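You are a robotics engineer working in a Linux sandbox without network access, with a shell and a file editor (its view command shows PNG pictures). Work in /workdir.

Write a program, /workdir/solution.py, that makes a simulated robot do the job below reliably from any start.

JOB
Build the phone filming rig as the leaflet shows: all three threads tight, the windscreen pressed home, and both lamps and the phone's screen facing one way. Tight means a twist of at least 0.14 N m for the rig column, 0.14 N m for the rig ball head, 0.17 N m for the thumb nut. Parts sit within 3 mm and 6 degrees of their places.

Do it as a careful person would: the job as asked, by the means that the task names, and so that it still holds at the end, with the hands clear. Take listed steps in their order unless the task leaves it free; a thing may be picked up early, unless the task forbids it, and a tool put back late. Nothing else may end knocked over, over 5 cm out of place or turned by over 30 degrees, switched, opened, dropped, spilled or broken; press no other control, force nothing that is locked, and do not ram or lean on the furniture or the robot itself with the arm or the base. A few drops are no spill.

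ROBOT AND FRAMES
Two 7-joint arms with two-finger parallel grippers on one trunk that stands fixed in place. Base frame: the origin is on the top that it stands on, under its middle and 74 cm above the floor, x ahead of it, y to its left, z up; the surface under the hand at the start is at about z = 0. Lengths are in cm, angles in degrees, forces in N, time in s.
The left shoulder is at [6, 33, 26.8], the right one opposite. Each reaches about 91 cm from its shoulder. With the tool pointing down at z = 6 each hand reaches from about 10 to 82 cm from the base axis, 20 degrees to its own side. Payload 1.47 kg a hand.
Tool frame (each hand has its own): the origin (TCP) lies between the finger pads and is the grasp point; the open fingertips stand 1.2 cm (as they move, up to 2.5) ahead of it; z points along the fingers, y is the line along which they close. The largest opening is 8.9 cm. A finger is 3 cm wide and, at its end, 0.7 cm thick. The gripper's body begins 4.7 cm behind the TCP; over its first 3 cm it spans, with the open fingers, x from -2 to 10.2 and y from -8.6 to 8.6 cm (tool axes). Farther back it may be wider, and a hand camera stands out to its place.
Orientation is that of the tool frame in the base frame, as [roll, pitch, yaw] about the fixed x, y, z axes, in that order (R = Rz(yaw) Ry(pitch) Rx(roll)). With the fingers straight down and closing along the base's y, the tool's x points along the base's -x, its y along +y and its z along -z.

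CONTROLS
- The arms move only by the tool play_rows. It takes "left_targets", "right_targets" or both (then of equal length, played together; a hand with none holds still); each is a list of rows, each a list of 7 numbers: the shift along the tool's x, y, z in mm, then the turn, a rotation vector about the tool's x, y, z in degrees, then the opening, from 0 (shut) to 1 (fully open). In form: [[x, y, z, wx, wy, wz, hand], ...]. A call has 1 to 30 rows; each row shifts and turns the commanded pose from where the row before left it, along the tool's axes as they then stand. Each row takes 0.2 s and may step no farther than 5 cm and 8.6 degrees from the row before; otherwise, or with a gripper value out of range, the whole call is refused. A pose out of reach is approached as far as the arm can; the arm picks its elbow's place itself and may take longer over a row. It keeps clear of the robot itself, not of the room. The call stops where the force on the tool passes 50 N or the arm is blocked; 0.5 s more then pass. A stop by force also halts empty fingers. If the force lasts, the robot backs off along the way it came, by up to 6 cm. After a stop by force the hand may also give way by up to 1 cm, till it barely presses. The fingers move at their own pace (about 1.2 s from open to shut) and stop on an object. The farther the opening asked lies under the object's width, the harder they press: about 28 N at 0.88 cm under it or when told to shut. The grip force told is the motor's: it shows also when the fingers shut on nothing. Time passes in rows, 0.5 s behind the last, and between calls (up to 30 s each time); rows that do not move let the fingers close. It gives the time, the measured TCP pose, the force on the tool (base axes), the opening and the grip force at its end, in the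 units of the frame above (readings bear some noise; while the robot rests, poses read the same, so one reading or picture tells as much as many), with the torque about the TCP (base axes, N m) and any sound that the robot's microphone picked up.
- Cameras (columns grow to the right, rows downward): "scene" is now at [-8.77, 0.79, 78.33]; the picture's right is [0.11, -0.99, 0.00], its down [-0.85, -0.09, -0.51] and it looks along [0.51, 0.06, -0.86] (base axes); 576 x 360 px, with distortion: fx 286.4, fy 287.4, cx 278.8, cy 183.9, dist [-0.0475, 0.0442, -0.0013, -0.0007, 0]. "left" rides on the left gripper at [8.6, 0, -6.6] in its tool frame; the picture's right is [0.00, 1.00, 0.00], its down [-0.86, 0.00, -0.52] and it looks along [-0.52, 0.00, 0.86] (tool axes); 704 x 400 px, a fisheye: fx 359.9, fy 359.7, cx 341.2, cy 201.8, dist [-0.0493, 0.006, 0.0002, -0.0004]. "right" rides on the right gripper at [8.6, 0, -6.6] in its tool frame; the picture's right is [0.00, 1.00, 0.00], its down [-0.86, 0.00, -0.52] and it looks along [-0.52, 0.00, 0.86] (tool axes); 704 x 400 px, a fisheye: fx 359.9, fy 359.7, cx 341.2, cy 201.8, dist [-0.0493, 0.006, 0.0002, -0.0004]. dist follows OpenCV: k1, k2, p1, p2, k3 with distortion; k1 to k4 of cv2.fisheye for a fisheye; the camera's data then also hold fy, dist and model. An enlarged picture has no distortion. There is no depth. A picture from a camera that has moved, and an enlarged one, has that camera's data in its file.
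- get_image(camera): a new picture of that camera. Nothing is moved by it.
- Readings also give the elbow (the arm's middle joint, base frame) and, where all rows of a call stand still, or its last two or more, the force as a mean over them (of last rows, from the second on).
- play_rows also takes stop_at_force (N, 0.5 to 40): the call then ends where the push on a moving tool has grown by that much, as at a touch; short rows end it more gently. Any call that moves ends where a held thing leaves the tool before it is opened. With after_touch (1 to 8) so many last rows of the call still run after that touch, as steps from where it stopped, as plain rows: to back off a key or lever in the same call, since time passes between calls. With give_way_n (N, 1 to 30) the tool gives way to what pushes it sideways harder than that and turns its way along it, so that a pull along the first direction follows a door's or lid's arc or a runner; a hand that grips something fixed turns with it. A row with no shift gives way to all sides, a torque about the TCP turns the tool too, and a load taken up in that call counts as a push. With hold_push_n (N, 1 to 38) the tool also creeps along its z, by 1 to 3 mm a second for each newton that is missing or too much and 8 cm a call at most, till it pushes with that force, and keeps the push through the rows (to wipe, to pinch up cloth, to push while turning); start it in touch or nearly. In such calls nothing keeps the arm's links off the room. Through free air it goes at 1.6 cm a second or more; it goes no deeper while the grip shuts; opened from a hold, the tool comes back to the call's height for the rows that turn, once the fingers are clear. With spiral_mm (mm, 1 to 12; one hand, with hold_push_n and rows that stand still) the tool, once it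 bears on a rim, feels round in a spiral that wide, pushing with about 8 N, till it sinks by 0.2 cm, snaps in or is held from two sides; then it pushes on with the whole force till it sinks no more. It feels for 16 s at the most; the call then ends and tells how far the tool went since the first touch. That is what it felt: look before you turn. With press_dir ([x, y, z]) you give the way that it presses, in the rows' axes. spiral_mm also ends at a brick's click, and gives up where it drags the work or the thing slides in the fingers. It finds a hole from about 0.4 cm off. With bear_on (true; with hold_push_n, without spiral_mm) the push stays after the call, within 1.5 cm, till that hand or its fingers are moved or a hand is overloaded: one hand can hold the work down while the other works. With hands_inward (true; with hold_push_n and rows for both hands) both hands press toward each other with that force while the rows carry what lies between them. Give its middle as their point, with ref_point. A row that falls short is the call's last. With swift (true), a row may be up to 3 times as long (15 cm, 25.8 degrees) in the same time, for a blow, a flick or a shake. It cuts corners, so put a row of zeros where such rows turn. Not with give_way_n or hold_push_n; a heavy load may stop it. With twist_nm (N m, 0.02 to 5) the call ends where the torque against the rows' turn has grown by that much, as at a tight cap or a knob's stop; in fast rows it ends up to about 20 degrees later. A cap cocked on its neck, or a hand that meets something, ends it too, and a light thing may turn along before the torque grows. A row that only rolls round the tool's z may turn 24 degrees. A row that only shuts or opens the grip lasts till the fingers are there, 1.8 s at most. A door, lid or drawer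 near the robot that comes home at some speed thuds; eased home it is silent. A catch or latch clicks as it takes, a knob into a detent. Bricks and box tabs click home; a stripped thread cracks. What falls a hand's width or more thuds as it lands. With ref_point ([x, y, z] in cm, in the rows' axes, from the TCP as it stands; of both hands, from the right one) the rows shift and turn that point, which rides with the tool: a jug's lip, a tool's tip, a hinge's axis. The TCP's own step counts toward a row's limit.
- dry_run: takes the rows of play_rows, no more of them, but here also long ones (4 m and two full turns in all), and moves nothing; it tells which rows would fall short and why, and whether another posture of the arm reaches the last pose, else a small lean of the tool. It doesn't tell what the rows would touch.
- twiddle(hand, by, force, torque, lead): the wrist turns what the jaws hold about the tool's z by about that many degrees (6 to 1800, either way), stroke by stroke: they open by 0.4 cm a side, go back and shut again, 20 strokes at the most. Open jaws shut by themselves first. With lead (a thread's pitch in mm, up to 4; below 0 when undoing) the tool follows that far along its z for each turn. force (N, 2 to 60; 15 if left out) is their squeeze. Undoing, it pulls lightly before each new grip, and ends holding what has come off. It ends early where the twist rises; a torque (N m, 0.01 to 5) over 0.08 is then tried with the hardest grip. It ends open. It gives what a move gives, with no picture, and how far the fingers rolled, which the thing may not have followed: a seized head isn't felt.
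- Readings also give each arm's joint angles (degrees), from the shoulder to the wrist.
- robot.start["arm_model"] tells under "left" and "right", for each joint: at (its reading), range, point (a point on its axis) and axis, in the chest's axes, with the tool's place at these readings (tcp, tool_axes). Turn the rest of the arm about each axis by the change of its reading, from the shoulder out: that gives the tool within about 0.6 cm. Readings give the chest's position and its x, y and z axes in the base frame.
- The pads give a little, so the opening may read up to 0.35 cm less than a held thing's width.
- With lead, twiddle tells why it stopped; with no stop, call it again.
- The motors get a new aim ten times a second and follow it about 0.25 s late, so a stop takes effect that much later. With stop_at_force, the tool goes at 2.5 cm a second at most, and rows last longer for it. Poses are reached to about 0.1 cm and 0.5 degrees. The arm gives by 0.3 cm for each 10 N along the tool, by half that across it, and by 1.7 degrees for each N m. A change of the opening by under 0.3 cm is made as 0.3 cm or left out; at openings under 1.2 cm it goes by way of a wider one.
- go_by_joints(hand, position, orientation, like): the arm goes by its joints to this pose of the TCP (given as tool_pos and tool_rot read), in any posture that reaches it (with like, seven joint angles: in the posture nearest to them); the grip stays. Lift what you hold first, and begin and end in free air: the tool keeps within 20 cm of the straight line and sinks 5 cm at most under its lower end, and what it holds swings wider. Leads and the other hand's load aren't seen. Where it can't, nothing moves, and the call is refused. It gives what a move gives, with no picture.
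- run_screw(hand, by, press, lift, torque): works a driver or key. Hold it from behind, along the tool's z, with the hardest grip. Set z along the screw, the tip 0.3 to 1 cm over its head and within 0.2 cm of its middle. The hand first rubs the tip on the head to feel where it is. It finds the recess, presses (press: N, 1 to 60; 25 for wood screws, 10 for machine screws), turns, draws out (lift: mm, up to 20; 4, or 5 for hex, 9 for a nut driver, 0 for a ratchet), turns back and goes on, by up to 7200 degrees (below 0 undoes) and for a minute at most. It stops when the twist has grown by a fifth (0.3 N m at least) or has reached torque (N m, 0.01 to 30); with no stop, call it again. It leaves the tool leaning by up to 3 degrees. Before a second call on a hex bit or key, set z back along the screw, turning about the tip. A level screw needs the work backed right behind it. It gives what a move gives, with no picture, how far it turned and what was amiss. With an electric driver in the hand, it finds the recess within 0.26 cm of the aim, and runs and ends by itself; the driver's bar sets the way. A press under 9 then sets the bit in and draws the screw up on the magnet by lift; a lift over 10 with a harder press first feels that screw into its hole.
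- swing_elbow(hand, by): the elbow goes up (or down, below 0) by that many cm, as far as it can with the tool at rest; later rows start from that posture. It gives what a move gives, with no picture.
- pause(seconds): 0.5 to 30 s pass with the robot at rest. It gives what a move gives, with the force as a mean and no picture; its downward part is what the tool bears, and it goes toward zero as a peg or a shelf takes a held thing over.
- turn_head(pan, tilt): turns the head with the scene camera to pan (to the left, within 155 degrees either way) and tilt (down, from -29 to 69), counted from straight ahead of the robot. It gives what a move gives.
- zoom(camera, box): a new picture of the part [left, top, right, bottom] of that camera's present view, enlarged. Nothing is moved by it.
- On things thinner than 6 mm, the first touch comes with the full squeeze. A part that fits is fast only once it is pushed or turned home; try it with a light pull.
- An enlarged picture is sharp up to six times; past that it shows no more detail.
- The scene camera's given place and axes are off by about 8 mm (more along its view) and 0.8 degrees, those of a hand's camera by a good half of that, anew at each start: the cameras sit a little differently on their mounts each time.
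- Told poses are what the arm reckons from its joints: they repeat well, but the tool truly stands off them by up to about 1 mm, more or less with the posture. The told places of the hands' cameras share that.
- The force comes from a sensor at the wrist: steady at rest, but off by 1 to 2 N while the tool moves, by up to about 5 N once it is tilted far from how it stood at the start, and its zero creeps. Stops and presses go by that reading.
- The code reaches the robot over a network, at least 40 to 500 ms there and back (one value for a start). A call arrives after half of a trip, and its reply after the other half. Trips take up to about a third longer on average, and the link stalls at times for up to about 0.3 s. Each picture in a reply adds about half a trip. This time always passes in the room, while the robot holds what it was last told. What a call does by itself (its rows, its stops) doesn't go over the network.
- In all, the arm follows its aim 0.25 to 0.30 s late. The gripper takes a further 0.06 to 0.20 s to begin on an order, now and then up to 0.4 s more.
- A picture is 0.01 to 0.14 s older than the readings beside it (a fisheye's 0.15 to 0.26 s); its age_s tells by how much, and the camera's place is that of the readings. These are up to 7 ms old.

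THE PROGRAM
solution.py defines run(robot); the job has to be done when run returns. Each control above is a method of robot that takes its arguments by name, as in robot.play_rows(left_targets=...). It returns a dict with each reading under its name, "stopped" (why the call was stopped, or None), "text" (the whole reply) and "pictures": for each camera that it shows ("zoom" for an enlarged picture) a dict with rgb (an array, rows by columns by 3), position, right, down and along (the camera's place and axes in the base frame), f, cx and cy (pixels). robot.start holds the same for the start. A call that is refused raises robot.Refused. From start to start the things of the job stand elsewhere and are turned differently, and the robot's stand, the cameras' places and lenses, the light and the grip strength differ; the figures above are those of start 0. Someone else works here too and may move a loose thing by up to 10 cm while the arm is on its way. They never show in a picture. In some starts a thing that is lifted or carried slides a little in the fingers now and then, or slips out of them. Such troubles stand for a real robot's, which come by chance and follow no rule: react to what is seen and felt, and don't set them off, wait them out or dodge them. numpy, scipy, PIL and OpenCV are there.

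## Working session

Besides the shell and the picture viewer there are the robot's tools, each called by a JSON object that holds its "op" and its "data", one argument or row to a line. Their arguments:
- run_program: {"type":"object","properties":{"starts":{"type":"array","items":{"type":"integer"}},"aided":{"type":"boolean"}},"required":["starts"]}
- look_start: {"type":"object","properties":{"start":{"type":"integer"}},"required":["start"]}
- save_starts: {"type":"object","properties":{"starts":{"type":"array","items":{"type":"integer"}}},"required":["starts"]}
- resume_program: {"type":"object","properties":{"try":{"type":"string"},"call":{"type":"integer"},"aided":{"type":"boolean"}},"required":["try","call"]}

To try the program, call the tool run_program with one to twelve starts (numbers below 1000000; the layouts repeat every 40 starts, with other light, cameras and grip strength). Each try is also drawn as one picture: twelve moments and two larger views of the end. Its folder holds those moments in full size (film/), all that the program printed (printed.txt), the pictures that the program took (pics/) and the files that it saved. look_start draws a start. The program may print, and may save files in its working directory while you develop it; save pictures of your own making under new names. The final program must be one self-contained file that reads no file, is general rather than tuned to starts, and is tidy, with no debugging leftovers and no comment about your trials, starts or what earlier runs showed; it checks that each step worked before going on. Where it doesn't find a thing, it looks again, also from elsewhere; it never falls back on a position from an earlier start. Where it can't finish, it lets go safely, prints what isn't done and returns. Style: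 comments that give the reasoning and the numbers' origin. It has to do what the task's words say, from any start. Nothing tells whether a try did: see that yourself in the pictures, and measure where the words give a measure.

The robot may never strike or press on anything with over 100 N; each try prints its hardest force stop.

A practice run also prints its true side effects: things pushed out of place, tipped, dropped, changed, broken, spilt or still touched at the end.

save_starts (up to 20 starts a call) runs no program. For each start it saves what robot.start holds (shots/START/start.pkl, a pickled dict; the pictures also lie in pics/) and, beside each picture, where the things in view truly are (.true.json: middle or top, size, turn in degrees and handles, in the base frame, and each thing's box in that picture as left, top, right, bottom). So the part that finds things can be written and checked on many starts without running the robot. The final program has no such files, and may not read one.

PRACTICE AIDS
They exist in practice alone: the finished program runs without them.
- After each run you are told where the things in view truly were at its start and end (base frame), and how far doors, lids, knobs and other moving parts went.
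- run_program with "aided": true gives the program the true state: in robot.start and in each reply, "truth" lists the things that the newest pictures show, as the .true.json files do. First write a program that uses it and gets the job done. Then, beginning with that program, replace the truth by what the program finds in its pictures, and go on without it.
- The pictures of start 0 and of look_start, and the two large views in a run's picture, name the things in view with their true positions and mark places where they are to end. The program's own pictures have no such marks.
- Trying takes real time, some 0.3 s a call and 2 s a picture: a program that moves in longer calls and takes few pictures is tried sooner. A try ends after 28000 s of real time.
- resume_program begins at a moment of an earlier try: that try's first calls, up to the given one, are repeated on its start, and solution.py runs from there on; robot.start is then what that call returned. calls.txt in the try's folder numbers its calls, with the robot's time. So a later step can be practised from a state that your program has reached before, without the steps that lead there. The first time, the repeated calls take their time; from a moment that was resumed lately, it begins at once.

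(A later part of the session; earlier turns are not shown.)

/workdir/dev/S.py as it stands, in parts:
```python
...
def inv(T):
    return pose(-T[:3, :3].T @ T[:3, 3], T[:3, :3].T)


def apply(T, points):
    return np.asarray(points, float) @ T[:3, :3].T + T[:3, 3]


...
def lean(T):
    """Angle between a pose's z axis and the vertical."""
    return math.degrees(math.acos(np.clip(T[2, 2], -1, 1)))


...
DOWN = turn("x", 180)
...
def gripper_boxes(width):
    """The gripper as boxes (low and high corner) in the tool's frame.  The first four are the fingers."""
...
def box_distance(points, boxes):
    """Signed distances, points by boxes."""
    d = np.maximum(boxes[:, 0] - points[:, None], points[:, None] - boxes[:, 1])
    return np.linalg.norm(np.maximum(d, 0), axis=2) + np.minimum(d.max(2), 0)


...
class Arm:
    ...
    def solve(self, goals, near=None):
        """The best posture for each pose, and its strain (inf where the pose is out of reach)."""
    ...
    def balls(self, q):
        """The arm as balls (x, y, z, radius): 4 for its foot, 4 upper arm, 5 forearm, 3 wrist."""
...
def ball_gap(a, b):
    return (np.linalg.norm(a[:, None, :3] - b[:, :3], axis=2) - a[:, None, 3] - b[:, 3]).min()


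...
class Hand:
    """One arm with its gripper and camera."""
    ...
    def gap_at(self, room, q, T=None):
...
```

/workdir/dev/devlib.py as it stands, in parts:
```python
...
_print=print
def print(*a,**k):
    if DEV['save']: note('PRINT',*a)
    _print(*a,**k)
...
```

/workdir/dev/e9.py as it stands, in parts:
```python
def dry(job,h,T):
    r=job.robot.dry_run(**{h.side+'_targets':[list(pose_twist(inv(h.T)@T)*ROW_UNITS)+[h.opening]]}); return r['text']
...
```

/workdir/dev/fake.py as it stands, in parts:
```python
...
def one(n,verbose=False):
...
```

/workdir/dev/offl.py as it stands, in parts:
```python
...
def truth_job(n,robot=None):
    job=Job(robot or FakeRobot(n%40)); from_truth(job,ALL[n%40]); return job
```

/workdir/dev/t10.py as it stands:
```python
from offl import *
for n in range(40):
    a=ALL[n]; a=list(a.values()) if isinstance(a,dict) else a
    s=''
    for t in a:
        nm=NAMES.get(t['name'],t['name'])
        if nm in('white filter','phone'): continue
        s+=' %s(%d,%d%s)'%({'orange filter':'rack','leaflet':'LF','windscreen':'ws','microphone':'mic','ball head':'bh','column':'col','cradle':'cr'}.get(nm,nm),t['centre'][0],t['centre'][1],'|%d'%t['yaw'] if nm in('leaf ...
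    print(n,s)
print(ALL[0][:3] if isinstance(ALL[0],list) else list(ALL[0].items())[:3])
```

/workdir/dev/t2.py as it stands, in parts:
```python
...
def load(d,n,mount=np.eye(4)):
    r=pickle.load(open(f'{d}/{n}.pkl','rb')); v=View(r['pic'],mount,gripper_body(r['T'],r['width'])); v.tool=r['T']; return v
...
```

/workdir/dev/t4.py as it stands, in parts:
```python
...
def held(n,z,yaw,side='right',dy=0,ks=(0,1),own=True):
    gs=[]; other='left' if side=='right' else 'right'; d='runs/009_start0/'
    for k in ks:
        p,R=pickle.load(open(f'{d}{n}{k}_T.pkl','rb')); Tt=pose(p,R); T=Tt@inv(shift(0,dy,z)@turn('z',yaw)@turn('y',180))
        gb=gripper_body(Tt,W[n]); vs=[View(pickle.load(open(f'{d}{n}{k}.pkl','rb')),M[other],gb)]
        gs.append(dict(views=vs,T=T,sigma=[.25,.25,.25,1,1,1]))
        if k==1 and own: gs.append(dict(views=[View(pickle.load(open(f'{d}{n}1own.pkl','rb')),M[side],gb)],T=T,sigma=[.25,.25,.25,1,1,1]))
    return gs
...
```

```bash
cd /workdir && cat dev/fake.py dev/devlib.py dev/offl.py dev/build.sh dev/e9.py; cat dev/fake_out.txt | cut -c1-260 | head -80
```

```text
"""kinematic fake: fake.py layouts..."""
import offl
from offl import *
class Kin(FakeRobot):
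    def __init__(s,n):
        super().__init__(n); s.r={k:v for k,v in s.start.items() if k not in('pictures',)}; s.arm={h:Arm(s.start,h) for h in('left','right')}; s.r['t']=0; s.job=None; s.bad=[]
        s.q={h:np.radians(s.r[h+'_joint angles']) for h in s.arm}; s.sync()
    def sync(s,**k):
        for h,a in s.arm.items():
            T=a.forward(s.q[h][None])[0][0]; s.r[h+'_tool_pos']=T[:3,3].tolist(); s.r[h+'_tool_rot']=Rotation.from_matrix(T[:3,:3]).as_euler('xyz',degrees=True).tolist(); s.r[h+'_joint angles']=np.degrees(s.q[h]).tolist()
        return {**s.r,'stopped':None,'text':'',**k}
    def pause(s,seconds): s.r['t']+=seconds+.3; return s.sync()
    def go_by_joints(s,hand,position,orientation,like):
        T=pose(position,Rotation.from_euler('xyz',orientation,degrees=True).as_matrix()); q,ok=s.arm[hand].descend(T[None],np.radians(like)[None],6)
        s.r['t']+=1.5+abs(q[0]-s.q[hand]).max(); s.q[hand]=q[0]; return s.sync()
    def play_rows(s,**k):
        for h,a in s.arm.items():
            rows=k.get(h+'_targets')
            if rows:
                T=a.forward(s.q[h][None])[0][0]; q=s.q[h][None]
                for i,r in enumerate(rows):
                    T=T@twist_pose(np.array(r[:6])/ROW_UNITS)
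                    if i%6==5 or i==len(rows)-1:
                        q,ok=a.descend(T[None],q,6)
                        if not ok[0]: s.bad.append('short'); note('SHORT',h,T[:3,3],np.degrees(q[0]).round())
                s.q[h]=q[0]; w=rows[-1][6]*FULL_WIDTH; hand=s.job.hands[h=='right']
                s.r[h+'_width']=max(w,s.job.move.grip.width) if s.job.move and s.job.move.hand is hand else w; s.r['t']+=.2*len(rows)+.8
        return s.sync()
class DummyFit:
    def __init__(s,views,body,*a): s.T=body.T; s.quality=s.newest=1.; s.count=0
class DV: pass
def zoom(s,c,h):
    v=DV(); v.gripper=gripper_body(s.T,s.width); v.eye=(s.T@CAMERA)[:3,3]; s.job.robot.r['t']+=1.5; return v
def fasten(job,step,hand,goal):
    p=hand.held
    if p.name in THREADS:
        hand.go(shift(z=1.2)@goal@inv(hand.hold)); wind_back(hand,-170); turn_held(hand,320); wind_back(hand,0)
    else: hand.go(goal@inv(hand.hold))
    open_hand(hand); p.T=goal; draw_back(hand,p)
def fb(job,hand): job.parts['bar'].T=job.parts['bar'].T@turn('z',-8)
def la(job,p): note('LOOK AGAIN')
offl.Fit=DummyFit; Hand.zoom=zoom; offl.screw_on=offl.press_on=offl.set_in=fasten; offl.find_bar_again=fb; offl.look_again=la
_pd=offl.put_down
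def pd(job,hand,goal):
    _s=Hand.slide
    def sl(s,g,step=2.,**o): return _s(s,shift(z=.5)@g if o.get('stop_at_force')==2.5 else g,step,**o)
    Hand.slide=sl
    try: _pd(job,hand,goal)
    finally: Hand.slide=_s
offl.put_down=pd
offl.print=lambda *a: note('PRINT',*a)
def one(n,verbose=False):
    DEV['quiet']=not verbose; DEV['n']=0; LOG.clear(); r=Kin(n); job=r.job=truth_job(n,r); t=time.time()
    for h in job.hands: r.q[h.side]=PARKED.copy()
    job.readings=r.sync()
    for h in job.hands: h.T=h.told()
    choose_bar_yaw(job); build(job)
    for h in job.hands: let_go_safely(h)
    s=''
    for l in LOG:
        w=l.split('] ',1)[1].split()
        if w[0] in('FIT','SHIFT'):
            i=[x in('left','right') for x in w].index(True); s+=' %s%s:%s%.1f'%('>' if w[0]=='SHIFT' else '',''.join(x[:3] for x in w[1:i])[:4],w[i][0].upper(),float(w[i+1]))
        elif w[0] in('PRINT','SHORT'): s+=' {'+' '.join(w[1:])[:90]+'}'
    _print(n,'OK' if len(job.done)==12 else 'FAIL','%.0fs'%(time.time()-t),'yaw%d'%job.bar_yaw,s,flush=True); return job
_print=offl._print
if __name__=='__main__':
    for n in sys.argv[1:]: one(int(n),len(sys.argv)==2 and 'V' in os.environ)

import pickle,base64,zlib,time
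np.set_printoptions(suppress=True,linewidth=250)
DEV=dict(n=0,t=0,limit=3000,save=True,quiet=False)
LOG=[]
def note(*a):
    o=[]
    for x in a:
        if isinstance(x,Fit): o.append('q%.2f n%d '%(x.quality,x.count)+(str(np.concatenate([x.moved[:3],np.degrees(x.moved[3:])]).round(2)) if hasattr(x,'moved') else ''))
        elif isinstance(x,np.ndarray): o.append(str(x.round(2)))
        elif isinstance(x,float): o.append('%.2f'%x)
        else: o.append(str(x))
    line='[%d %.0f] '%(DEV['n'],DEV['t'])+' '.join(' '.join(o).split())
    if DEV['save']: open('log.txt','a').write(line+'\n')
    elif not DEV['quiet']: print(line)
    LOG.append(line)
_print=print
def print(*a,**k):
    if DEV['save']: note('PRINT',*a)
    _print(*a,**k)
_call=Job.call
def dev_call(s,name,**kw):
    Q0=[np.degrees(h.q).round(1).tolist() for h in s.hands]
    try: r=_call(s,name,**kw)
    except s.robot.Refused as e:
        note('REFUSED',name,e,*([kw['hand'],np.degrees(s.hands[kw['hand']=='right'].q),np.array(kw['like']),np.array(kw['position'])] if name=='go_by_joints' else []))
        if name=='go_by_joints' and DEV['save']: open('legs.txt','a').write(repr((0,kw['hand'],[np.degrees(h.q).round(1).tolist() for h in s.hands],kw['like']))+'\n')
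        raise
    if name=='go_by_joints' and DEV['save']: open('legs.txt','a').write(repr((1,kw['hand'],Q0,kw['like'],r[kw['hand']+'_joint angles']))+'\n')
    DEV['n']+=1
    if DEV['n']>DEV['limit']: raise SystemExit('dev call limit')
    DEV['t']=r.get('t',DEV['t'])
    if r.get('stopped') and 'changed by as much' not in r['stopped']: note('stopped:',r['stopped'])
    for l in r['text'].splitlines():
        if l.startswith('heard'): note(l)
    if DEV['save'] and 'zoom' in r.get('pictures',{}):
        pic=r['pictures']['zoom']; h=s.hands[kw['camera']=='right']
        pickle.dump(dict(pic={k:v for k,v in pic.items() if k!='rgb'},jpg=cv2.imencode('.jpg',pic['rgb'][...,::-1],[1,96])[1],T=h.T,width=h.width,side=h.side,mount=h.mount,q=[g.q for g in s.hands],
            parts={n:p.T for n,p in s.parts.items() if not p.lost},held=h.held and h.held.name),open('p%04d.pkl'%DEV['n'],'wb'))
    return r
Job.call=dev_call
def checkpoint(job,name):
    if not DEV['save']: return
    d=dict(n=DEV['n'],start={k:v for k,v in job.robot.start.items() if k in('arm_model','chest position','chest axes')},lens={h.side:{k:(v if k!='rgb' else v.shape) for k,v in h.lens.items()} for h in job.hands},
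        readings={k:v for k,v in job.readings.items() if k not in('pictures','truth','text','arm_model')},
        parts={n:(p.T,p.on and p.on.name,p.lost) for n,p in job.parts.items()},fixed=[b.T for b in job.fixed],job={k:getattr(job,k) for k in('table','floor','calibrated','bar_yaw','done')},
        hands=[{k:getattr(h,k) for k in('T','bias','mount','opening','table_colour')} for h in job.hands])
    pickle.dump(d,open('ck_%s.pkl'%name.replace(' ',''),'wb')); note('checkpoint',name)
def restore(robot,blob):
    d=pickle.loads(zlib.decompress(base64.b64decode(blob)))
    class Rb:
        def __getattr__(s,k): return getattr(robot,k)
    rb=Rb(); rb.start={**d['readings'],**d['start'],'pictures':{s:{**l,'rgb':np.zeros(l['rgb'],np.uint8)} for s,l in d['lens'].items()}}
    job=Job(rb); DEV['n']=d['n']; job.__dict__.update(d['job'])
    for n,(T,on,lost) in d['parts'].items(): p=job.parts[n]; p.T,p.on,p.lost=T,on and job.parts[on],lost
    job.fixed=[Body(s,T) for s,T in zip((LEAFLET,EMPTY_RACK,PARTITION),d['fixed'])]
    for h,s in zip(job.hands,d['hands']): h.__dict__.update(s)
    return job
import sys,glob,os; sys.path.insert(0,'/workdir/dev')
for _f in sorted(glob.glob('/workdir/src/*.py'))+['/workdir/dev/devlib.py']: exec(compile(open(_f).read(),_f,'exec'))
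DEV['save']=False
ALL=pickle.load(open('/workdir/dev/allT.pkl','rb'))
class FakeRobot:
    class Refused(Exception): pass
    def __init__(s,n): s.start=pickle.load(open(f'/workdir/shots/{n}/start.pkl','rb'))
def load_ck(f): return restore(FakeRobot(0),base64.b64encode(zlib.compress(open(f,'rb').read())))
NAMES={'cross bar':'bar','video lamp':'lamp','white lamp filter':'white filter','orange lamp filter':'orange filter','phone cradle':'cradle','teal phone':'phone','rig microphone':'microphone','rig column':'column','rig ball head':'ball head','thumb nut':'nut','foam windscreen':'windscreen','weighted rig base':'base'}
def from_truth(job,truth):
    for t in truth:
        if t['name']=='leaflet':
            if t['centre'][0]<85: leaf=Body(LEAFLET,shift(*t['centre'][:2])@turn('z',t['yaw']))
            continue
        n=NAMES[t['name']]
        if n=='lamp': n='lamp 1' if job.parts['lamp 1'].lost else 'lamp 2'
        p=job.parts[n]; T=pose(t['centre'])@turn('z',t['yaw']+(90 if n=='windscreen' else 0))@turn('x',t['tilt'])@shift(*-p.shape.middle)
        if n=='ball head': T=T@shift(-.45,0,0)
        T[2,3]+=(-apply(T,p.shape.all_corners)[:,2].min()) if n not in RACK else 0
        p.T,p.lost=T,False
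    job.fixed=[leaf,Body(EMPTY_RACK,job.parts['orange filter'].T@shift(0,.5,-1.6)),Body(PARTITION,leaf.T@shift(y=12))]
    L=apply(inv(leaf.T),np.dstack([GRID,0*GRID[...,0]])); b=job.parts['base'].T[:2,3]
    job.table=(L[...,1]<11)&(GRID[...,0]>0)&(abs(GRID[...,1]-b[1])<45); job.calibrated=True
    for foot in [np.zeros(3)]+[h.arm.shoulder for h in job.hands]: job.table&=np.linalg.norm(GRID-foot[:2],axis=2)>8
def truth_job(n,robot=None):
    job=Job(robot or FakeRobot(n%40)); from_truth(job,ALL[n%40]); return job
#!/bin/bash
# usage: build.sh [extra files appended]
cd /workdir; cat src/*.py "$@" > solution.py; cat src/*.py > dev/S.py
def dry(job,h,T):
    r=job.robot.dry_run(**{h.side+'_targets':[list(pose_twist(inv(h.T)@T)*ROW_UNITS)+[h.opening]]}); return r['text']
def run(robot):
    job=restore(robot,BLOB); DEV['limit']=DEV['n']+60; L,R=job.hands; R.park(); L.set_width(5)
    L.travel(shift(38,5,34)@turn('z',-40)@DOWN)
    rng=np.random.default_rng(0); out=[]; rb=R.arm.balls(R.q)
    while len(out)<700:
        T=shift(rng.uniform(-2,36),rng.uniform(-45,50),rng.choice([3,8,14,22,30]))@turn('z',rng.uniform(-180,180))@DOWN@turn('y',rng.choice([0,0,0,35,-35,50,-50]))
        (q,),(s,)=L.arm.solve([T],L.q)
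        if not s<4: continue
        b=L.arm.balls(q); G=gripper_boxes(5); bd=lambda B:(box_distance(apply(inv(T),B[:,:3]),G).min(1)-B[:,3]).min()
        g=[min(ball_gap(b[4:],rb),bd(rb)),min(ball_gap(b[4:],POST),bd(POST)),min(ball_gap(b[11:],b[:5]),bd(b[:8]))]
        if not -1<min(g)<11: continue
        out.append((T,q,g,dry(job,L,T),R.q))
    pickle.dump(out,open('dry.pkl','wb'))
2 OK 90s yaw-91  >lam2:L0.1 >col:L3.1 col:R0.1 >balh:R1.7 balh:L0.1 >nut:L2.3 {Fitting the bar: there is no free way for the arm.} >nut:R2.7 {Fitting the bar: there is no free way for the arm.} >nut:R2.9 >mic:L0.1 >win:R1.8 bar:L1.3 nut:R0.7 lam1:R0.2 cra:L0.2
3 OK 63s yaw-89  >col:R2.0 col:R0.1 >balh:R1.6 balh:L0.1 >nut:L0.1 >cra:R0.1 >mic:R1.1 >win:R4.0 bar:R1.2 nut:L0.7 lam1:L0.4 cra:R0.4 mic:L0.1 lam2:L2.4 win:L0.3 whif:R2.3 pho:R0.2 oraf:R1.9
4 FAIL 64s yaw-92  >col:L3.3 {Fitting the column: there is no free way for the arm.} >col:L4.8 {Fitting the column: there is no free way for the arm.} >col:L5.6 {Fitting the column: there is no free way for the arm.} >col:L6.3 {Fitting the column: there is no 
5 FAIL 71s yaw-86  >col:L2.8 col:L0.4 >balh:L1.8 balh:L0.1 >nut:R0.3 >lam1:L0.6 >cra:L0.1 bar:R1.9 nut:L0.8 lam1:L0.3 cra:L0.3 mic:L0.1 lam2:L0.6 {Fitting the windscreen: no hand can bring the windscreen to its place.} {Fitting the windscreen: no hand can brin
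6 OK 83s yaw-89  >col:L3.0 col:L0.1 >balh:L1.8 balh:L0.1 >mic:L0.1 bar:R1.2 nut:R1.4 lam1:R0.4 cra:L0.3 mic:L0.1 lam2:R0.6 win:L2.6 whif:L2.0 pho:R0.2 oraf:R1.9
7 FAIL 49s yaw-93  >col:R1.6 col:R0.1 {Fitting the ball head: no hand can bring the ball head to its place.} {Fitting the ball head: no hand can bring the ball head to its place.} {Fitting the ball head: no hand can bring the ball head to its place.} {Fitting 
8 OK 52s yaw-88  >col:L1.9 col:L0.1 >balh:R1.7 balh:L0.1 >lam2:L0.1 >lam1:L0.1 >win:L1.9 bar:R1.3 nut:R0.8 lam1:L0.1 cra:R0.6 mic:R0.6 lam2:L0.6 win:L0.3 whif:R2.3 pho:R0.2 oraf:R1.9
9 FAIL 112s yaw-92  >col:R1.8 col:R0.1 >balh:L1.9 balh:R0.1 >lam2:L0.8 bar:R1.8 {Fitting the bar: there is no free way for the arm.} bar:R3.3 {Fitting the bar: there is no free way for the arm.} bar:R4.8 {Fitting the bar: there is no free way for the arm.} bar
10 FAIL 23s yaw-96  >col:L1.6 col:L0.1 >balh:L3.5 {Fitting the ball head: a pose is out of reach.} >balh:L3.7 {Fitting the ball head: a pose is out of reach.} >balh:L5.0 {Fitting the ball head: a pose is out of reach.} >balh:L4.6 {Fitting the ball head: a pose
11 FAIL 34s yaw-86  >col:L2.5 col:L0.2 >balh:L2.7 balh:L0.1 >cra:L0.1 >lam2:R2.0 >bar:L1.4 bar:L1.8 nut:R1.4 lam1:L1.4 cra:L0.3 mic:R0.1 lam2:L0.4 {Fitting the windscreen: no hand can bring the windscreen to its place.} {Fitting the windscreen: no hand can bri
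12 FAIL 74s yaw-80  >col:L3.7 col:L0.1 {Fitting the ball head: no hand can bring the ball head to its place.} {Fitting the ball head: no hand can bring the ball head to its place.} {Fitting the ball head: no hand can bring the ball head to its place.} {Fitting
13 OK 39s yaw-83  >col:L2.3 col:L0.1 >balh:L2.5 balh:L0.1 >nut:L0.1 >win:R1.9 bar:R1.2 nut:L0.8 lam1:L0.4 cra:R0.9 mic:L0.1 lam2:L1.8 win:R0.3 whif:R2.3 pho:R0.2 oraf:R1.9
14 FAIL 35s yaw-102  >col:R2.7 col:R0.1 >balh:R2.0 balh:R0.1 >nut:R0.1 bar:L3.5 nut:R0.9 >lam1:R0.7 lam1:R0.2 cra:L0.4 mic:L0.1 lam2:L0.4 {Fitting the windscreen: no hand can bring the windscreen to its place.} {Fitting the windscreen: no hand can bring the wi
15 FAIL 47s yaw-92  >col:R1.9 col:L0.1 {Fitting the ball head: no hand can bring the ball head to its place.} {Fitting the ball head: no hand can bring the ball head to its place.} {Fitting the ball head: no hand can bring the ball head to its place.} {Fitting
16 FAIL 24s yaw-89  >col:L2.0 col:L0.1 >balh:R1.7 {Fitting the ball head: there is no free way for the arm.} >balh:R3.2 {Fitting the ball head: there is no free way for the arm.} >balh:L4.4 {Fitting the ball head: there is no free way for the arm.} >balh:R4.7 
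17 FAIL 19s yaw-92  {Fitting the column: no hand can bring the column to its place.} {Fitting the column: no hand can bring the column to its place.} {Fitting the column: no hand can bring the column to its place.} {Fitting the column: no hand can bring the co
18 FAIL 49s yaw-98  >col:L2.5 col:L0.6 >balh:R2.3 balh:R0.1 >mic:R1.6 bar:L2.5 nut:R2.5 lam1:R1.6 cra:L0.3 mic:R0.1 lam2:R1.4 win:R3.5 {Fitting the windscreen: the microphone can't be looked at.} {While recovering: a pose is too close to something.} {While rec
19 FAIL 29s yaw-89  {Fitting the column: no hand can bring the column to its place.} {Fitting the column: no hand can bring the column to its place.} {Fitting the column: no hand can bring the column to its place.} {Fitting the column: no hand can bring the co
20 FAIL 15s yaw-86  {Fitting the column: no hand can bring the column to its place.} {Fitting the column: no hand can bring the column to its place.} {Fitting the column: no hand can bring the column to its place.} {Fitting the column: no hand can bring the co
21 OK 36s yaw-134  >col:L1.7 col:L0.1 >balh:L2.2 balh:R0.2 >nut:R0.1 >win:R3.5 bar:L1.4 nut:R0.8 lam1:L0.2 cra:R0.3 mic:L0.7 lam2:L1.1 win:L0.4 whif:L2.1 pho:L0.3 oraf:L1.8
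22 FAIL 35s yaw-87  {Fitting the column: no hand can bring the column to its place.} {Fitting the column: no hand can bring the column to its place.} {Fitting the column: no hand can bring the column to its place.} {Fitting the column: no hand can bring the co
23 FAIL 36s yaw-98  >col:L2.8 col:L0.1 {Fitting the ball head: no hand can bring the ball head to its place.} {Fitting the ball head: no hand can bring the ball head to its place.} {Fitting the ball head: no hand can bring the ball head to its place.} {Fitting
24 OK 75s yaw-91  >col:L2.2 col:L0.1 >balh:L3.7 balh:L0.1 >cra:R1.7 >win:R4.0 {Fitting the bar: there is no free way for the arm.} >win:L4.1 bar:R1.3 nut:R0.8 >lam1:R2.1 lam1:R0.3 cra:R0.3 mic:R1.1 lam2:L0.7 {Fitting the lamp 2: a pose is out of reach.} lam2:L
25 OK 32s yaw-85  >col:R2.7 col:R0.1 >balh:L2.4 balh:L0.1 >mic:L0.2 >win:R3.1 {right [ 62.67 -33.12 5.09] [ -20. 89. 9. 29. 37. 122. -129.]} {right [ 62.8 -33.34 5.21] [ -21. 91. 16. 29. 31. 122. -127.]} >bar:R0.8 bar:R1.3 nut:R0.8 lam1:R2.6 cra:L0.1 mic:L0.1 
26 OK 45s yaw-88  >col:L2.2 col:L0.1 >balh:R1.6 balh:R0.1 >lam1:L0.1 >cra:R3.9 >win:L3.2 bar:R1.7 nut:L0.7 lam1:L0.6 cra:R0.3 mic:R0.1 lam2:L0.6 win:L0.3 whif:R2.3 pho:R0.2 oraf:R1.9
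27 OK 37s yaw-92  >col:L3.2 col:L0.1 >balh:L2.2 balh:L0.6 bar:R2.5 nut:L0.8 lam1:R0.7 cra:L0.3 mic:L0.1 lam2:R1.1 win:L2.7 whif:L2.0 pho:R0.2 oraf:R1.9
28 OK 47s yaw-87  >col:R2.3 col:R0.1 >balh:R1.7 balh:L0.1 >nut:R0.7 >cra:R2.3 >lam1:L0.2 >win:L2.1 bar:R1.2 nut:R0.8 lam1:L0.1 cra:R0.3 mic:R1.1 lam2:R0.5 win:L0.3 whif:R2.3 pho:R0.2 oraf:R1.9
29 FAIL 35s yaw-92  >col:R1.7 col:L0.1 {Fitting the ball head: no hand can bring the ball head to its place.} {Fitting the ball head: no hand can bring the ball head to its place.} {Fitting the ball head: no hand can bring the ball head to its place.} {Fitting
30 FAIL 52s yaw-91  >lam1:L0.5 >col:R2.5 col:L0.1 >balh:L1.6 balh:L0.1 >cra:L0.1 bar:R1.4 nut:R0.7 lam1:L0.3 cra:L0.2 mic:R0.1 lam2:L0.4 {Fitting the windscreen: no hand can bring the windscreen to its place.} {Fitting the windscreen: no hand can bring the win
31 FAIL 28s yaw-91  {Fitting the column: no hand can bring the column to its place.} {Fitting the column: no hand can bring the column to its place.} {Fitting the column: no hand can bring the column to its place.} {Fitting the column: no hand can bring the co
32 FAIL 18s yaw-97  {Fitting the column: no hand can bring the column to its place.} {Fitting the column: no hand can bring the column to its place.} {Fitting the column: no hand can bring the column to its place.} {Fitting the column: no hand can bring the co
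33 FAIL 10s yaw-92  {Fitting the column: no hand can bring the column to its place.} {Fitting the column: no hand can bring the column to its place.} {Fitting the column: no hand can bring the column to its place.} {Fitting the column: no hand can bring the co
34 OK 25s yaw-92  >col:L1.7 col:L0.1 >balh:R2.7 balh:R0.1 >win:L3.4 bar:R1.4 nut:L1.4 lam1:R0.4 cra:L0.4 mic:L0.1 lam2:R0.6 win:L0.3 whif:L2.0 pho:R0.2 oraf:R1.9
35 OK 33s yaw-89  >col:L1.8 col:L0.1 >balh:R1.9 balh:R0.1 >cra:R1.0 >win:L1.9 {left [ 25.25 -21.02 7.59] [ 68. 77. 1. 29. 5. 118. 9.]} {left [ 25.32 -21.15 7.8 ] [ 68. 78. 2. 29. 4. 120. 10.]} bar:L1.3 nut:R0.8 lam1:L0.1 cra:R0.4 mic:L0.1 lam2:L0.7 win:L0.3 wh
36 FAIL 11s yaw-84  >col:R1.6 col:L0.1 {Fitting the ball head: no hand can bring the ball head to its place.} {Fitting the ball head: no hand can bring the ball head to its place.} {Fitting the ball head: no hand can bring the ball head to its place.} {Fitting
37 OK 32s yaw-83  >col:R2.0 col:R0.2 >balh:R1.9 balh:R0.1 >lam1:L0.2 >mic:R0.1 >win:L2.0 bar:R1.4 nut:R0.9 lam1:L0.4 cra:R1.5 mic:R0.1 lam2:L0.4 win:L0.3 whif:R2.7 pho:R0.2 oraf:R2.1
38 OK 36s yaw-96  >col:L2.0 col:L0.1 >balh:R1.9 balh:R0.2 >mic:L0.1 >lam2:R0.1 >win:R2.0 bar:R1.2 nut:R1.6 lam1:L0.1 cra:L0.2 mic:L0.1 lam2:R0.6 win:R0.3 whif:R2.4 pho:R0.2 oraf:R1.9
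39 OK 32s yaw-93  >col:R1.7 col:R0.0 >balh:L2.8 balh:L0.1 bar:L2.4 nut:R0.8 lam1:L2.0 cra:L0.2 mic:R0.2 lam2:R0.7 win:L2.3 whif:L2.0 pho:L0.2 oraf:R1.8
```

```bash
cd /workdir && export OMP_NUM_THREADS=1 OPENBLAS_NUM_THREADS=1 && cat > dev/t20.py <<'EOF'
import pickle,numpy as np,collections,re
np.set_printoptions(suppress=True,linewidth=200,precision=1)
D=pickle.load(open('/workdir/runs/022_start126/dry.pkl','rb'))
C=collections.Counter(re.sub(r'[-\d.]+','#',d[3])[:400] for d in D)
for k,v in C.most_common(25): print(v,k.replace('\n',' | '))
EOF
python3 dev/t20.py; python3 dev/t10.py | head -50
```

```text
589 every row is in reach
40 left hand would fall short: row # (row #: the arm would meet the other arm; short by # cm and # degrees; no clear posture reaches the last pose from here; it does with the tool turned by [#, #, #] degrees about the base axes)
22 left hand would fall short: row # (row #: the arm would meet the robot's body; short by # cm and # degrees; another posture of the arm reaches the last pose)
16 left hand would fall short: row # (row #: the arm would meet the other arm; short by # cm and # degrees; no clear posture reaches the last pose from here)
14 left hand would fall short: row # (row #: the arm would meet the robot's body; short by # cm and # degrees; no clear posture reaches the last pose from here)
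7 left hand would fall short: row # (row #: joint #, # at its end (# is at the shoulder); short by # cm and # degrees; another posture of the arm reaches the last pose)
5 left hand would fall short: row # (row #: the arm would meet the robot's body; short by # cm and # degrees; no clear posture reaches the last pose from here; it does with the tool turned by [#, #, #] degrees about the base axes)
5 left hand would fall short: row # (row #: joint # at its end (# is at the shoulder); short by # cm and # degrees; another posture of the arm reaches the last pose)
2 left hand would fall short: row # (row #: the arm would meet the other arm; short by # cm and # degrees; another posture of the arm reaches the last pose)
0  bar(36,45|174) lamp(40,-16) lamp(50,-5) rack(41,-29|-90) cr(31,-31) mic(23,-14) col(50,14) bh(46,35) nut(34,28) ws(26,2) LF(68,-2|-90) base(37,5)
1  bar(15,16|-88) lamp(0,-46) lamp(35,-32) rack(31,-44|-90) cr(21,-46) mic(32,11) col(25,20) bh(41,-6) nut(27,10) ws(23,-25) LF(60,-11|-88) base(27,-9)
2  bar(45,32|-20) lamp(26,-16) lamp(46,-8) rack(36,-39|-90) cr(16,-4) mic(34,-14) col(33,-24) bh(40,12) nut(0,11) ws(48,-28) LF(63,0|-91) base(32,-4)
3  bar(15,15|96) lamp(30,-21) lamp(24,-6) rack(41,-39|-90) cr(44,-23) mic(22,-47) col(31,25) bh(47,14) nut(38,8) ws(37,-29) LF(64,-4|-90) base(37,-4)
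4  bar(35,38|-76) lamp(24,0) lamp(60,-29) rack(41,-29|-90) cr(52,-11) mic(43,-12) col(8,19) bh(21,18) nut(30,16) ws(50,0) base(37,5) LF(68,0|-92)
5  bar(21,32|69) lamp(52,-14) lamp(41,-9) rack(41,-29|-90) cr(34,-13) mic(48,8) col(32,25) bh(46,24) nut(31,18) ws(43,-19) base(37,5) LF(68,-2|-86)
6  bar(22,9|-90) lamp(52,8) lamp(46,-14) rack(41,-29|-90) cr(19,-21) mic(34,-12) col(24,30) bh(45,32) nut(29,18) ws(52,-20) base(37,5) LF(68,-1|-90)
7  bar(19,56|-137) lamp(24,19) lamp(59,-17) rack(41,-9|-90) cr(27,-12) mic(25,-5) col(44,13) bh(24,29) nut(35,39) ws(32,8) base(37,25) LF(68,30|-93)
8  bar(17,9|68) lamp(25,-11) lamp(39,-16) rack(41,-39|-90) cr(42,-48) mic(53,-40) col(47,13) bh(33,11) nut(32,32) ws(23,-20) base(37,-4) LF(69,-8|-88)
9  bar(20,29|-108) lamp(12,-6) lamp(14,-23) rack(41,-39|-90) cr(42,-51) mic(26,-28) col(34,24) bh(21,-7) nut(44,16) ws(48,7) base(37,-4) LF(68,-11|-92)
10  bar(7,19|166) lamp(18,1) lamp(28,-47) rack(36,-34|-90) cr(43,-21) mic(37,17) col(47,-2) bh(34,35) nut(26,20) ws(40,-11) LF(63,-2|-96) base(32,0)
11  bar(16,48|-5) lamp(45,-23) lamp(23,-5) rack(36,-24|-90) cr(34,-2) mic(45,1) col(18,7) bh(34,29) nut(23,23) ws(16,-3) LF(61,5|-86) base(32,10)
12  bar(29,40|-92) lamp(16,11) lamp(57,-15) rack(41,-19|-90) cr(35,0) mic(11,-15) col(47,39) bh(15,44) nut(36,36) ws(25,-17) LF(64,21|-80) base(37,15)
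13  bar(22,16|-96) lamp(20,-12) lamp(37,-27) rack(41,-39|-90) cr(38,-46) mic(49,-22) col(46,28) bh(54,35) nut(36,11) ws(49,-12) LF(68,2|-83) base(37,-4)
14  bar(27,41|-8) lamp(42,-11) lamp(26,-6) rack(41,-29|-90) cr(29,-16) mic(22,-19) col(17,-3) bh(30,18) nut(42,24) ws(15,5) base(37,5) LF(65,11|-102)
15  bar(40,-8|170) lamp(55,-52) lamp(10,-56) rack(41,-59|-90) cr(46,-46) mic(36,-48) col(53,-23) bh(12,-4) nut(48,8) ws(25,-19) base(37,-24) LF(70,-22|-92)
16  bar(24,42|-121) lamp(55,-31) lamp(52,5) rack(41,-29|-90) cr(50,-17) mic(26,4) col(38,24) bh(16,21) nut(19,8) ws(26,-7) base(37,5) LF(69,6|-90)
17  bar(19,10|134) lamp(42,-31) lamp(25,-62) rack(41,-49|-90) cr(26,-27) mic(50,-26) col(49,-17) bh(48,1) nut(49,15) ws(14,-39) base(37,-14) LF(66,-19|-92)
18  bar(28,45|0) lamp(46,-19) lamp(35,-35) rack(41,-29|-90) cr(15,-8) mic(16,-38) col(34,36) bh(23,6) nut(47,6) ws(31,-14) base(37,5) LF(64,16|-98)
19  bar(38,40|171) lamp(62,-19) lamp(27,-32) rack(41,-29|-90) cr(17,1) mic(37,-16) col(49,-1) bh(38,27) nut(48,31) ws(31,-9) base(37,5) LF(66,8|-89)
20  bar(18,19|161) lamp(29,-54) lamp(43,-23) rack(41,-39|-90) cr(23,-29) mic(23,-8) col(18,-15) bh(49,14) nut(51,29) ws(55,-38) LF(67,6|-86) base(37,-4)
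21  bar(39,48|-52) lamp(34,-21) lamp(42,-3) rack(15,-14|-135) cr(13,12) mic(12,0) col(48,4) bh(33,32) nut(47,20) ws(27,-7) LF(60,-7|-134) base(37,12)
22  bar(43,40|177) lamp(53,-19) lamp(52,-7) rack(41,-29|-90) cr(35,-16) mic(51,-37) col(21,14) bh(15,25) nut(21,42) ws(47,23) base(37,5) LF(68,-3|-87)
23  bar(18,10|-60) lamp(36,-28) lamp(45,-37) rack(41,-49|-90) cr(38,-63) mic(40,-42) col(26,-26) bh(55,23) nut(37,12) ws(52,-60) LF(62,-10|-98) base(37,-14)
24  bar(16,20|90) lamp(45,-1) lamp(22,-15) rack(41,-49|-90) cr(19,-50) mic(28,-47) col(28,27) bh(21,-4) nut(32,13) ws(44,-26) LF(60,-14|-91) base(37,-14)
25  bar(17,27|83) lamp(29,-47) lamp(51,-41) rack(41,-39|-90) cr(49,-15) mic(34,8) col(20,-1) bh(24,-14) nut(34,19) ws(63,-24) LF(67,5|-85) base(37,-4)
26  bar(13,6|-96) lamp(33,-30) lamp(32,-20) rack(41,-39|-90) cr(49,-40) mic(46,-20) col(33,27) bh(38,13) nut(48,11) ws(49,-6) base(37,-4) LF(66,0|-88)
27  bar(19,27|-84) lamp(53,-24) lamp(36,-20) rack(41,-29|-90) cr(25,-11) mic(48,8) col(52,15) bh(34,31) nut(45,50) ws(52,-13) base(37,5) LF(68,0|-92)
28  bar(20,1|-82) lamp(46,-16) lamp(47,-23) rack(41,-39|-90) cr(17,-36) mic(41,-24) col(31,-18) bh(45,26) nut(10,18) ws(51,-9) base(37,-4) LF(68,3|-87)
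29  bar(46,38|87) lamp(22,-28) lamp(60,-34) rack(41,-29|-90) cr(52,-6) mic(23,-17) col(17,20) bh(19,8) nut(31,38) ws(37,-6) base(37,5) LF(67,-6|-92)
30  bar(22,33|126) lamp(24,14) lamp(50,-1) rack(41,-29|-90) cr(33,-11) mic(46,-9) col(20,4) bh(51,21) nut(52,14) ws(39,-11) base(37,5) LF(69,5|-91)
31  bar(25,42|-6) lamp(40,-8) lamp(49,-3) rack(41,-29|-90) cr(49,-12) mic(44,21) col(22,2) bh(27,21) nut(10,22) ws(27,-21) base(37,5) LF(67,7|-91)
32  bar(14,9|82) lamp(26,-20) lamp(18,-59) rack(41,-49|-90) cr(28,-40) mic(38,-30) col(22,-29) bh(45,2) nut(32,19) ws(50,-12) LF(66,-9|-97) base(37,-14)
33  bar(31,26|170) lamp(41,-35) lamp(24,-41) rack(41,-44|-90) cr(59,-35) mic(49,-6) col(21,-14) bh(30,5) nut(44,8) ws(34,-24) LF(69,-3|-92) base(37,-9)
34  bar(28,25|179) lamp(47,-6) lamp(61,-32) rack(41,-29|-90) cr(12,-6) mic(23,0) col(48,18) bh(14,5) nut(33,44) ws(30,-7) base(37,5) LF(70,-2|-92)
35  bar(47,24|85) lamp(50,0) lamp(45,-21) rack(41,-39|-90) cr(50,-32) mic(53,-16) col(28,-16) bh(37,15) nut(31,30) ws(36,-22) base(37,-4) LF(68,3|-90)
36  bar(28,25|-165) lamp(27,-43) lamp(22,-10) rack(41,-44|-90) cr(51,-25) mic(34,-26) col(31,5) bh(14,4) nut(24,12) ws(55,-46) base(37,-9) LF(67,-7|-84)
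37  bar(32,33|15) lamp(32,-21) lamp(42,-25) rack(36,-44|-90) cr(27,-47) mic(31,2) col(29,14) bh(20,4) nut(12,10) ws(9,-14) LF(60,-10|-83) base(32,-9)
38  bar(24,30|92) lamp(17,-3) lamp(50,-19) rack(41,-34|-90) cr(17,-12) mic(31,-16) col(37,42) bh(37,30) nut(30,13) ws(56,-32) LF(65,7|-96) base(37,0)
39  bar(25,51|-38) lamp(54,-6) lamp(11,-2) rack(41,-19|-90) cr(18,-5) mic(26,17) col(49,7) bh(38,28) nut(15,10) ws(23,3) base(37,15) LF(69,23|-93)
[{'name': 'cross bar', 'centre': [36.6, 45.3, 1.2], 'size': [32.4, 2.8, 2.4], 'yaw': 174.0, 'tilt': 0, 'foot_top_z': [0.0, 2.4], 'box': [128, 134, 179, 220]}, {'name': 'video lamp', 'centre': [40.8, -16.7, 3.4], 'size': [5.8, 2.9, 6.7], 'yaw': -48.0, 'tilt': 0, 'foot_top_z': [0.0, 6.7], 'box': [343, 161, 367, 186]}, {'name': 'white lamp filter', 'centre': [37.0, -29.0, 4.8], 'size': [5.1, 0.3, 6.4], 'yaw': -90.0, 'tilt': 0, 'foot_top_z': [1.6, 8.0], 'box': [386, 181, 408, 192]}]
```

```bash
cd /workdir && export OMP_NUM_THREADS=1 OPENBLAS_NUM_THREADS=1 && cat > dev/t20.py <<'EOF'
import offl
from offl import *
D=pickle.load(open('/workdir/runs/022_start126/dry.pkl','rb'))
job=truth_job(6); L,R=job.hands
oth=np.array([('other arm' in d[3] and 'no clear' in d[3]) for d in D]); body=np.array([("robot's body" in d[3] and 'no clear' in d[3]) for d in D])
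G=np.array([d[2] for d in D]); ok=np.array(['every row' in d[3] for d in D])
for name,lab,k in (('other',oth,0),('body',body,1)):
    offl._print(name)
    for lo in range(-2,13):
        m=(G[:,k]>=lo)&(G[:,k]<lo+1); offl._print(lo,m.sum(),(lab&m).sum(),(ok&m).sum())
rb=R.arm.balls(D[0][4]); offl._print(rb.round(1), np.degrees(D[0][4]))
Gb=gripper_boxes(5)
for d,o,b in zip(D,oth,body):
    if (o and d[2][0]>3) or b:
        T,q=d[0],d[1]; bb=L.arm.balls(q)
        M=np.linalg.norm(bb[4:,None,:3]-rb[:,:3],axis=2)-bb[4:,None,3]-rb[:,3]; i,j=np.unravel_index(M.argmin(),M.shape)
        Bd=box_distance(apply(inv(T),rb[:,:3]),Gb)-rb[:,3:]; k,l=np.unravel_index(Bd.argmin(),Bd.shape)
        offl._print('O' if o else 'B',T[:3,3].round(0),round(lean(T@DOWN)),np.round(d[2],1),'ball',i+4,j,round(M.min(),1),'box',l,k,round(Bd.min(),1),re.findall(r'short by [\d.]+ cm',d[3]) if (re:=__import__('re')) else '')
EOF
python3 dev/t20.py
```

```text
other
-2 0 0 0
-1 15 14 0
0 9 8 0
1 18 14 3
2 15 8 6
3 14 5 9
4 13 5 8
5 21 1 19
6 14 1 13
7 11 0 10
8 17 0 17
9 26 0 26
10 14 0 14
11 14 0 14
12 15 0 15
body
-2 0 0 0
-1 15 0 13
0 28 1 23
1 22 0 20
2 40 0 34
3 42 0 27
4 41 0 29
5 36 3 27
6 39 0 27
7 46 1 38
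8 39 2 35
9 48 1 45
10 45 1 40
11 15 0 12
12 14 1 12
[[  6.  -33.    0.    6.5]
 [  6.  -33.    8.    5.5]
 [  6.  -33.   16.    6. ]
 [  6.  -33.   26.    8. ]
 [  3.6 -30.2  33.3   7.5]
 [  1.2 -27.4  39.7   7.5]
 [ -1.2 -24.6  46.2   7.5]
 [ -3.6 -21.7  52.6   7.5]
 [ -5.3 -19.7  59.9   7. ]
 [ -0.1 -25.9  62.8   6. ]
 [  5.1 -32.   65.7   5.5]
 [ 10.3 -38.2  68.7   6. ]
 [ 15.5 -44.3  71.6   6.5]
 [ 21.6 -51.6  72.1   4.5]
 [ 19.1 -48.6  76.7   5. ]
 [ 18.5 -47.9  71.8   5. ]] [-49.6 -40.   -0.2 110.1  -0.5  69.8  68.7]
B [16. 40.  3.] 50 [39.5 22.7  1.1] ball 7 8 39.5 box 9 3 52.6 ['short by 2.6 cm']
B [-1. 37.  3.] 50 [40.9 23.  -0.3] ball 7 8 40.8 box 7 0 58.4 ['short by 26.6 cm']
B [-0. 25.  3.] 35 [37.2 10.   0.4] ball 9 8 37.2 box 9 5 42.6 ['short by 7.3 cm']
O [ 25. -29.  22.] 0 [ 4.7  6.8 29.5] ball 12 5 9.4 box 11 3 4.7 ['short by 4.4 cm']
B [ 3. 22.  8.] 50 [39.7  8.2 -0.8] ball 12 6 39.7 box 9 5 40.3 ['short by 4.5 cm']
O [ 16. -18.  14.] 0 [ 4.   4.1 22.3] ball 14 5 4.8 box 10 3 4.0 ['short by 1.3 cm']
B [14. 27.  8.] 35 [35.2 15.2  1. ] ball 14 5 35.2 box 9 4 39.2 ['short by 1.6 cm']
O [ 31. -15.   8.] 35 [ 3.7  5.4 26. ] ball 14 3 3.7 box 9 3 10.2 ['short by 1.5 cm']
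B [12. 25.  3.] 35 [29.8  5.6 -0.5] ball 14 5 29.8 box 11 0 37.2 ['short by 2.7 cm']
B [15. 31.  8.] 50 [29.1  9.3 -0.3] ball 8 8 29.1 box 9 3 40.7 ['short by 3.7 cm']
O [ 13. -17.  30.] 50 [ 6.   9.1 17.3] ball 13 5 17.7 box 0 4 6.0 ['short by 1.0 cm']
O [ 20. -30.  30.] 50 [ 3.   6.2 22.8] ball 12 6 10.0 box 7 4 3.0 ['short by 2.0 cm']
B [-2. 27. 14.] 35 [42.9 15.7 -0.3] ball 12 7 42.9 box 9 7 44.2 ['short by 14.5 cm']
B [ 14. -32.   8.] 50 [-0.   8.7 30.7] ball 12 3 10.6 box 1 1 0.0 ['short by 3.3 cm']
O [ 24. -19.  14.] 0 [ 3.3  7.8 24.8] ball 13 4 10.7 box 11 3 3.3 ['short by 2.6 cm']
B [ 1. 42. 14.] 35 [34.4 18.8 -0.5] ball 8 8 34.4 box 9 7 55.2 ['short by 25.6 cm']
B [16. 28. 14.] 35 [33.5 17.9 -0.4] ball 7 8 33.5 box 10 5 51.8 ['short by 0.9 cm']
O [ 28. -25.   8.] 35 [ 5.2  6.3 23.3] ball 14 3 5.2 box 9 3 5.9 ['short by 0.4 cm']
B [ 5. 23.  3.] 50 [29.1  6.   0.2] ball 8 8 29.1 box 9 2 34.3 ['short by 1.8 cm']
B [ 16. -28.   3.] 35 [ 0.7  7.  28.9] ball 12 3 7.8 box 0 0 0.7 ['short by 1.4 cm']
B [-1. 25. 14.] 50 [26.5  5.9 -0.4] ball 14 5 26.5 box 9 5 32.4 ['short by 5.6 cm']
B [-0. 41. 30.] 35 [18.4  0.7 -0.9] ball 8 8 18.4 box 11 7 51.9 ['short by 19.8 cm']
O [ 22. -26.  22.] 0 [ 4.4  5.9 30.5] ball 12 5 7.8 box 10 3 4.4 ['short by 0.9 cm']
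O [  1. -15.  14.] 35 [ 3.1  2.6 21. ] ball 13 4 5.1 box 9 4 3.1 ['short by 2.9 cm']
B [17. 33.  3.] 50 [43.7 23.8  0.9] ball 6 8 43.7 box 0 0 56.8 ['short by 2.8 cm']
O [ 10. -17.  30.] 35 [ 4.4  6.7 20.4] ball 13 6 12.4 box 0 4 4.4 ['short by 2.2 cm']
O [ 16. -21.  30.] 35 [ 3.8 11.  25.4] ball 13 5 16.0 box 11 5 3.8 ['short by 0.8 cm']
O [ 22. -26.  30.] 50 [ 4.4  4.8 18.1] ball 13 5 11.8 box 6 4 4.4 ['short by 1.6 cm']
B [ 9. 41.  8.] 35 [29.3 12.3  1.2] ball 7 8 29.3 box 10 6 64.6 ['short by 14.5 cm']
B [11. 41.  8.] 50 [35.1 16.2  0.6] ball 7 3 35.1 box 11 6 61.6 ['short by 12.9 cm']
B [17. 34.  8.] 35 [34.9 18.3  2.2] ball 7 8 34.8 box 0 0 58.3 ['short by 1.5 cm']
```

```bash
cd /workdir && export OMP_NUM_THREADS=1 OPENBLAS_NUM_THREADS=1 && cp -r src dev/src_bak2 && cat > dev/t21.py <<'EOF'
import fake
from fake import *
P=offl._print
D=pickle.load(open('/workdir/runs/022_start126/dry.pkl','rb'))
job=truth_job(6); L,R=job.hands
G=gripper_boxes(5); rows=[]
for T,q,g,txt,_ in D:
    b=L.arm.balls(q); rows.append((ball_gap(b[11:],b[:5]),(box_distance(apply(inv(T),b[:8,:3]),G).min(1)-b[:8,3]).min(),"robot's body" in txt and 'no clear' in txt,'every row' in txt,g[0]))
rows=np.array(rows)
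P(rows[(rows[:,2]>0)&(rows[:,4]>8)][:,:2].round(1).tolist()); P(rows[(rows[:,3]>0)&(rows[:,:2].min(1)<2)][:,:2].round(1).tolist())
_tr=Hand.travel
def tr(s,goal,q=None):
    try: _tr(s,goal,q)
    except NoWay as e:
        if 'free way' in str(e):
            if q is None: q=s.arm.solve([goal],s.q)[0][0]
            room=s.room(); P('NOWAY',s.side,s.held and s.held.name,'from',s.T[:3,3].round(),round(lean(s.T@DOWN)),np.degrees(s.q).round(),round(s.gap_at(room,s.q),1),'to',goal[:3,3].round(),round(lean(goal@DOWN)),np.degrees(q).round(),round(s.gap_at(room,q),1))
            s.job.cnt=getattr(s.job,'cnt',0)+1
            if s.job.cnt>2: raise SystemExit
        raise
Hand.travel=tr
for n in sys.argv[1:]:
    try: one(int(n))
    except SystemExit: pass
EOF
(python3 dev/t21.py 4 16 & python3 dev/t21.py 9 2 | tail -n +3; wait) | cut -c1-1200
```

```text
[[2.8, 1.1], [5.2, -0.3], [1.1, 0.4], [0.2, -0.8], [2.0, 1.1], [0.4, -0.5], [2.1, -0.3], [2.4, -0.3], [2.4, -0.5], [1.6, -0.4], [5.3, 0.2], [3.6, -0.4], [10.5, -1.0], [4.2, 1.0], [1.6, 1.2], [8.5, 0.6], [2.6, 2.2]]
[[9.4, -0.4], [7.1, 0.3], [6.4, 0.0], [0.4, 10.9], [5.0, 0.7], [0.7, 8.9], [1.5, -0.9], [1.8, 3.9], [4.3, -0.1], [1.8, 8.4], [1.4, 4.5], [5.7, 1.9], [8.1, 0.3], [9.4, -0.6], [8.1, -0.9], [1.8, 5.4], [11.0, 1.4], [0.5, 4.8], [9.3, -0.9], [9.4, 0.1], [0.7, 5.0], [0.6, 7.8], [0.3, 8.2], [1.0, 9.5], [11.3, 0.5], [0.7, 6.5], [6.9, 0.4], [7.9, 1.7], [0.9, 8.3], [1.1, 2.6], [2.4, 1.9], [0.2, 10.1], [8.5, 1.3], [1.6, 9.3], [7.4, 0.7], [0.9, 5.5], [6.1, -0.2], [8.1, 0.7], [1.1, 7.8], [0.9, 5.2], [1.8, 6.2], [9.4, 0.2], [0.8, 5.5], [0.6, 10.8], [11.1, 1.7], [0.8, 10.6], [1.6, 11.6], [1.4, 9.0], [6.5, -0.7], [1.2, 5.2], [12.9, -0.8], [8.0, 0.7], [1.0, 10.6], [0.5, 3.1], [4.3, 0.8], [1.0, 4.0], [9.5, 0.4], [1.1, 9.1], [1.2,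 5.6], [4.3, 0.7], [1.4, 11.3], [0.4, 10.9], [9.4, 1.1], [9.2, -0.5], [0.4, 9.5], [0.9, 5.4], [1.8, 10.9], [7.4, 1.3], [4.4, 0.5], [2.0, 12.0], [9.5, 0.4]]
NOWAY left None from [29. 61. 58.] 40 [-50. -40.   0. 110.   0.  70.   0.] 5.0 to [ 0. 15. 13.] 35 [124. -19.   0. 155. -15.  77.  92.] 1.6
NOWAY left None from [29. 61. 58.] 40 [-50. -40.   0. 110.   0.  70.   0.] 5.0 to [ 3. 16.  9.] 35 [ 121.  -18.   -0.  162.  -17.   68. -128.] 1.9
NOWAY left None from [29. 61. 58.] 40 [-50. -40.   0. 110.   0.  70.   0.] 5.0 to [ 0. 15. 13.] 35 [ 124.  -19.    0.  155.  -15.   77. -128.] 2.8
NOWAY right ball head from [15. 21.  6.] 25 [ 86.  22.  -3. 123. -46.  24. -91.] 1.4 to [36. 34. 11.] 62 [ 70.  48.   2. 103.  19. -34. -12.] 5.0
NOWAY right None from [13. 20.  7.] 25 [ 88.  18.  -2. 126. -45.  26. -91.] 0.4 to [13. 20.  7.] 25 [ 87.  20.  -2. 126. -46.  25. -90.] 0.7
NOWAY left None from [29. 61. 58.] 40 [-50. -40.   0. 110.  -0.  70.  -0.] 5.0 to [12. 19.  5.] 45 [103. -11.   0. 168. -30.  64. 164.] 0.3
NOWAY right None from [20. 29.  9.] 0 [ 77.  42.  -0.  81.   0.  57. 115.] 1.5 to [20. 29.  5.] 0 [77. 45.  0. 82. -0. 53.  5.] 1.4
NOWAY right None from [20. 29. 16.] 0 [ 77.  37.  -0.  77.   0.  66. 115.] 0.5 to [20. 29.  9.] 0 [ 77.  42.  -0.  81.   0.  57. 115.] 1.5
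NOWAY right None from [20. 29. 16.] 0 [ 77.  37.  -0.  77.   0.  66. 115.] 0.5 to [20. 29.  9.] 0 [77. 42.  0. 81. -0. 57. 75.] 2.1
NOWAY left None from [32. -4. 21.] 0 [ 55.  -1.  -0. 121.  -0.  60.  -0.] 3.5 to [-5. 14.  8.] 35 [145. -20.   0. 166. -35.  59.  76.] 4.3
NOWAY left None from [32. -4. 21.] 0 [ 55.  -1.  -0. 121.  -0.  60.  -0.] 3.5 to [-7. 15. 12.] 35 [146. -24.   7. 160. -27.  68.  73.] 5.0
NOWAY left None from [32. -4. 21.] 0 [ 55.  -1.  -0. 121.  -0.  60.  -0.] 3.5 to [-5. 14.  8.] 35 [ 145.  -20.    0.  166.  -34.   59. -144.] 3.6
```

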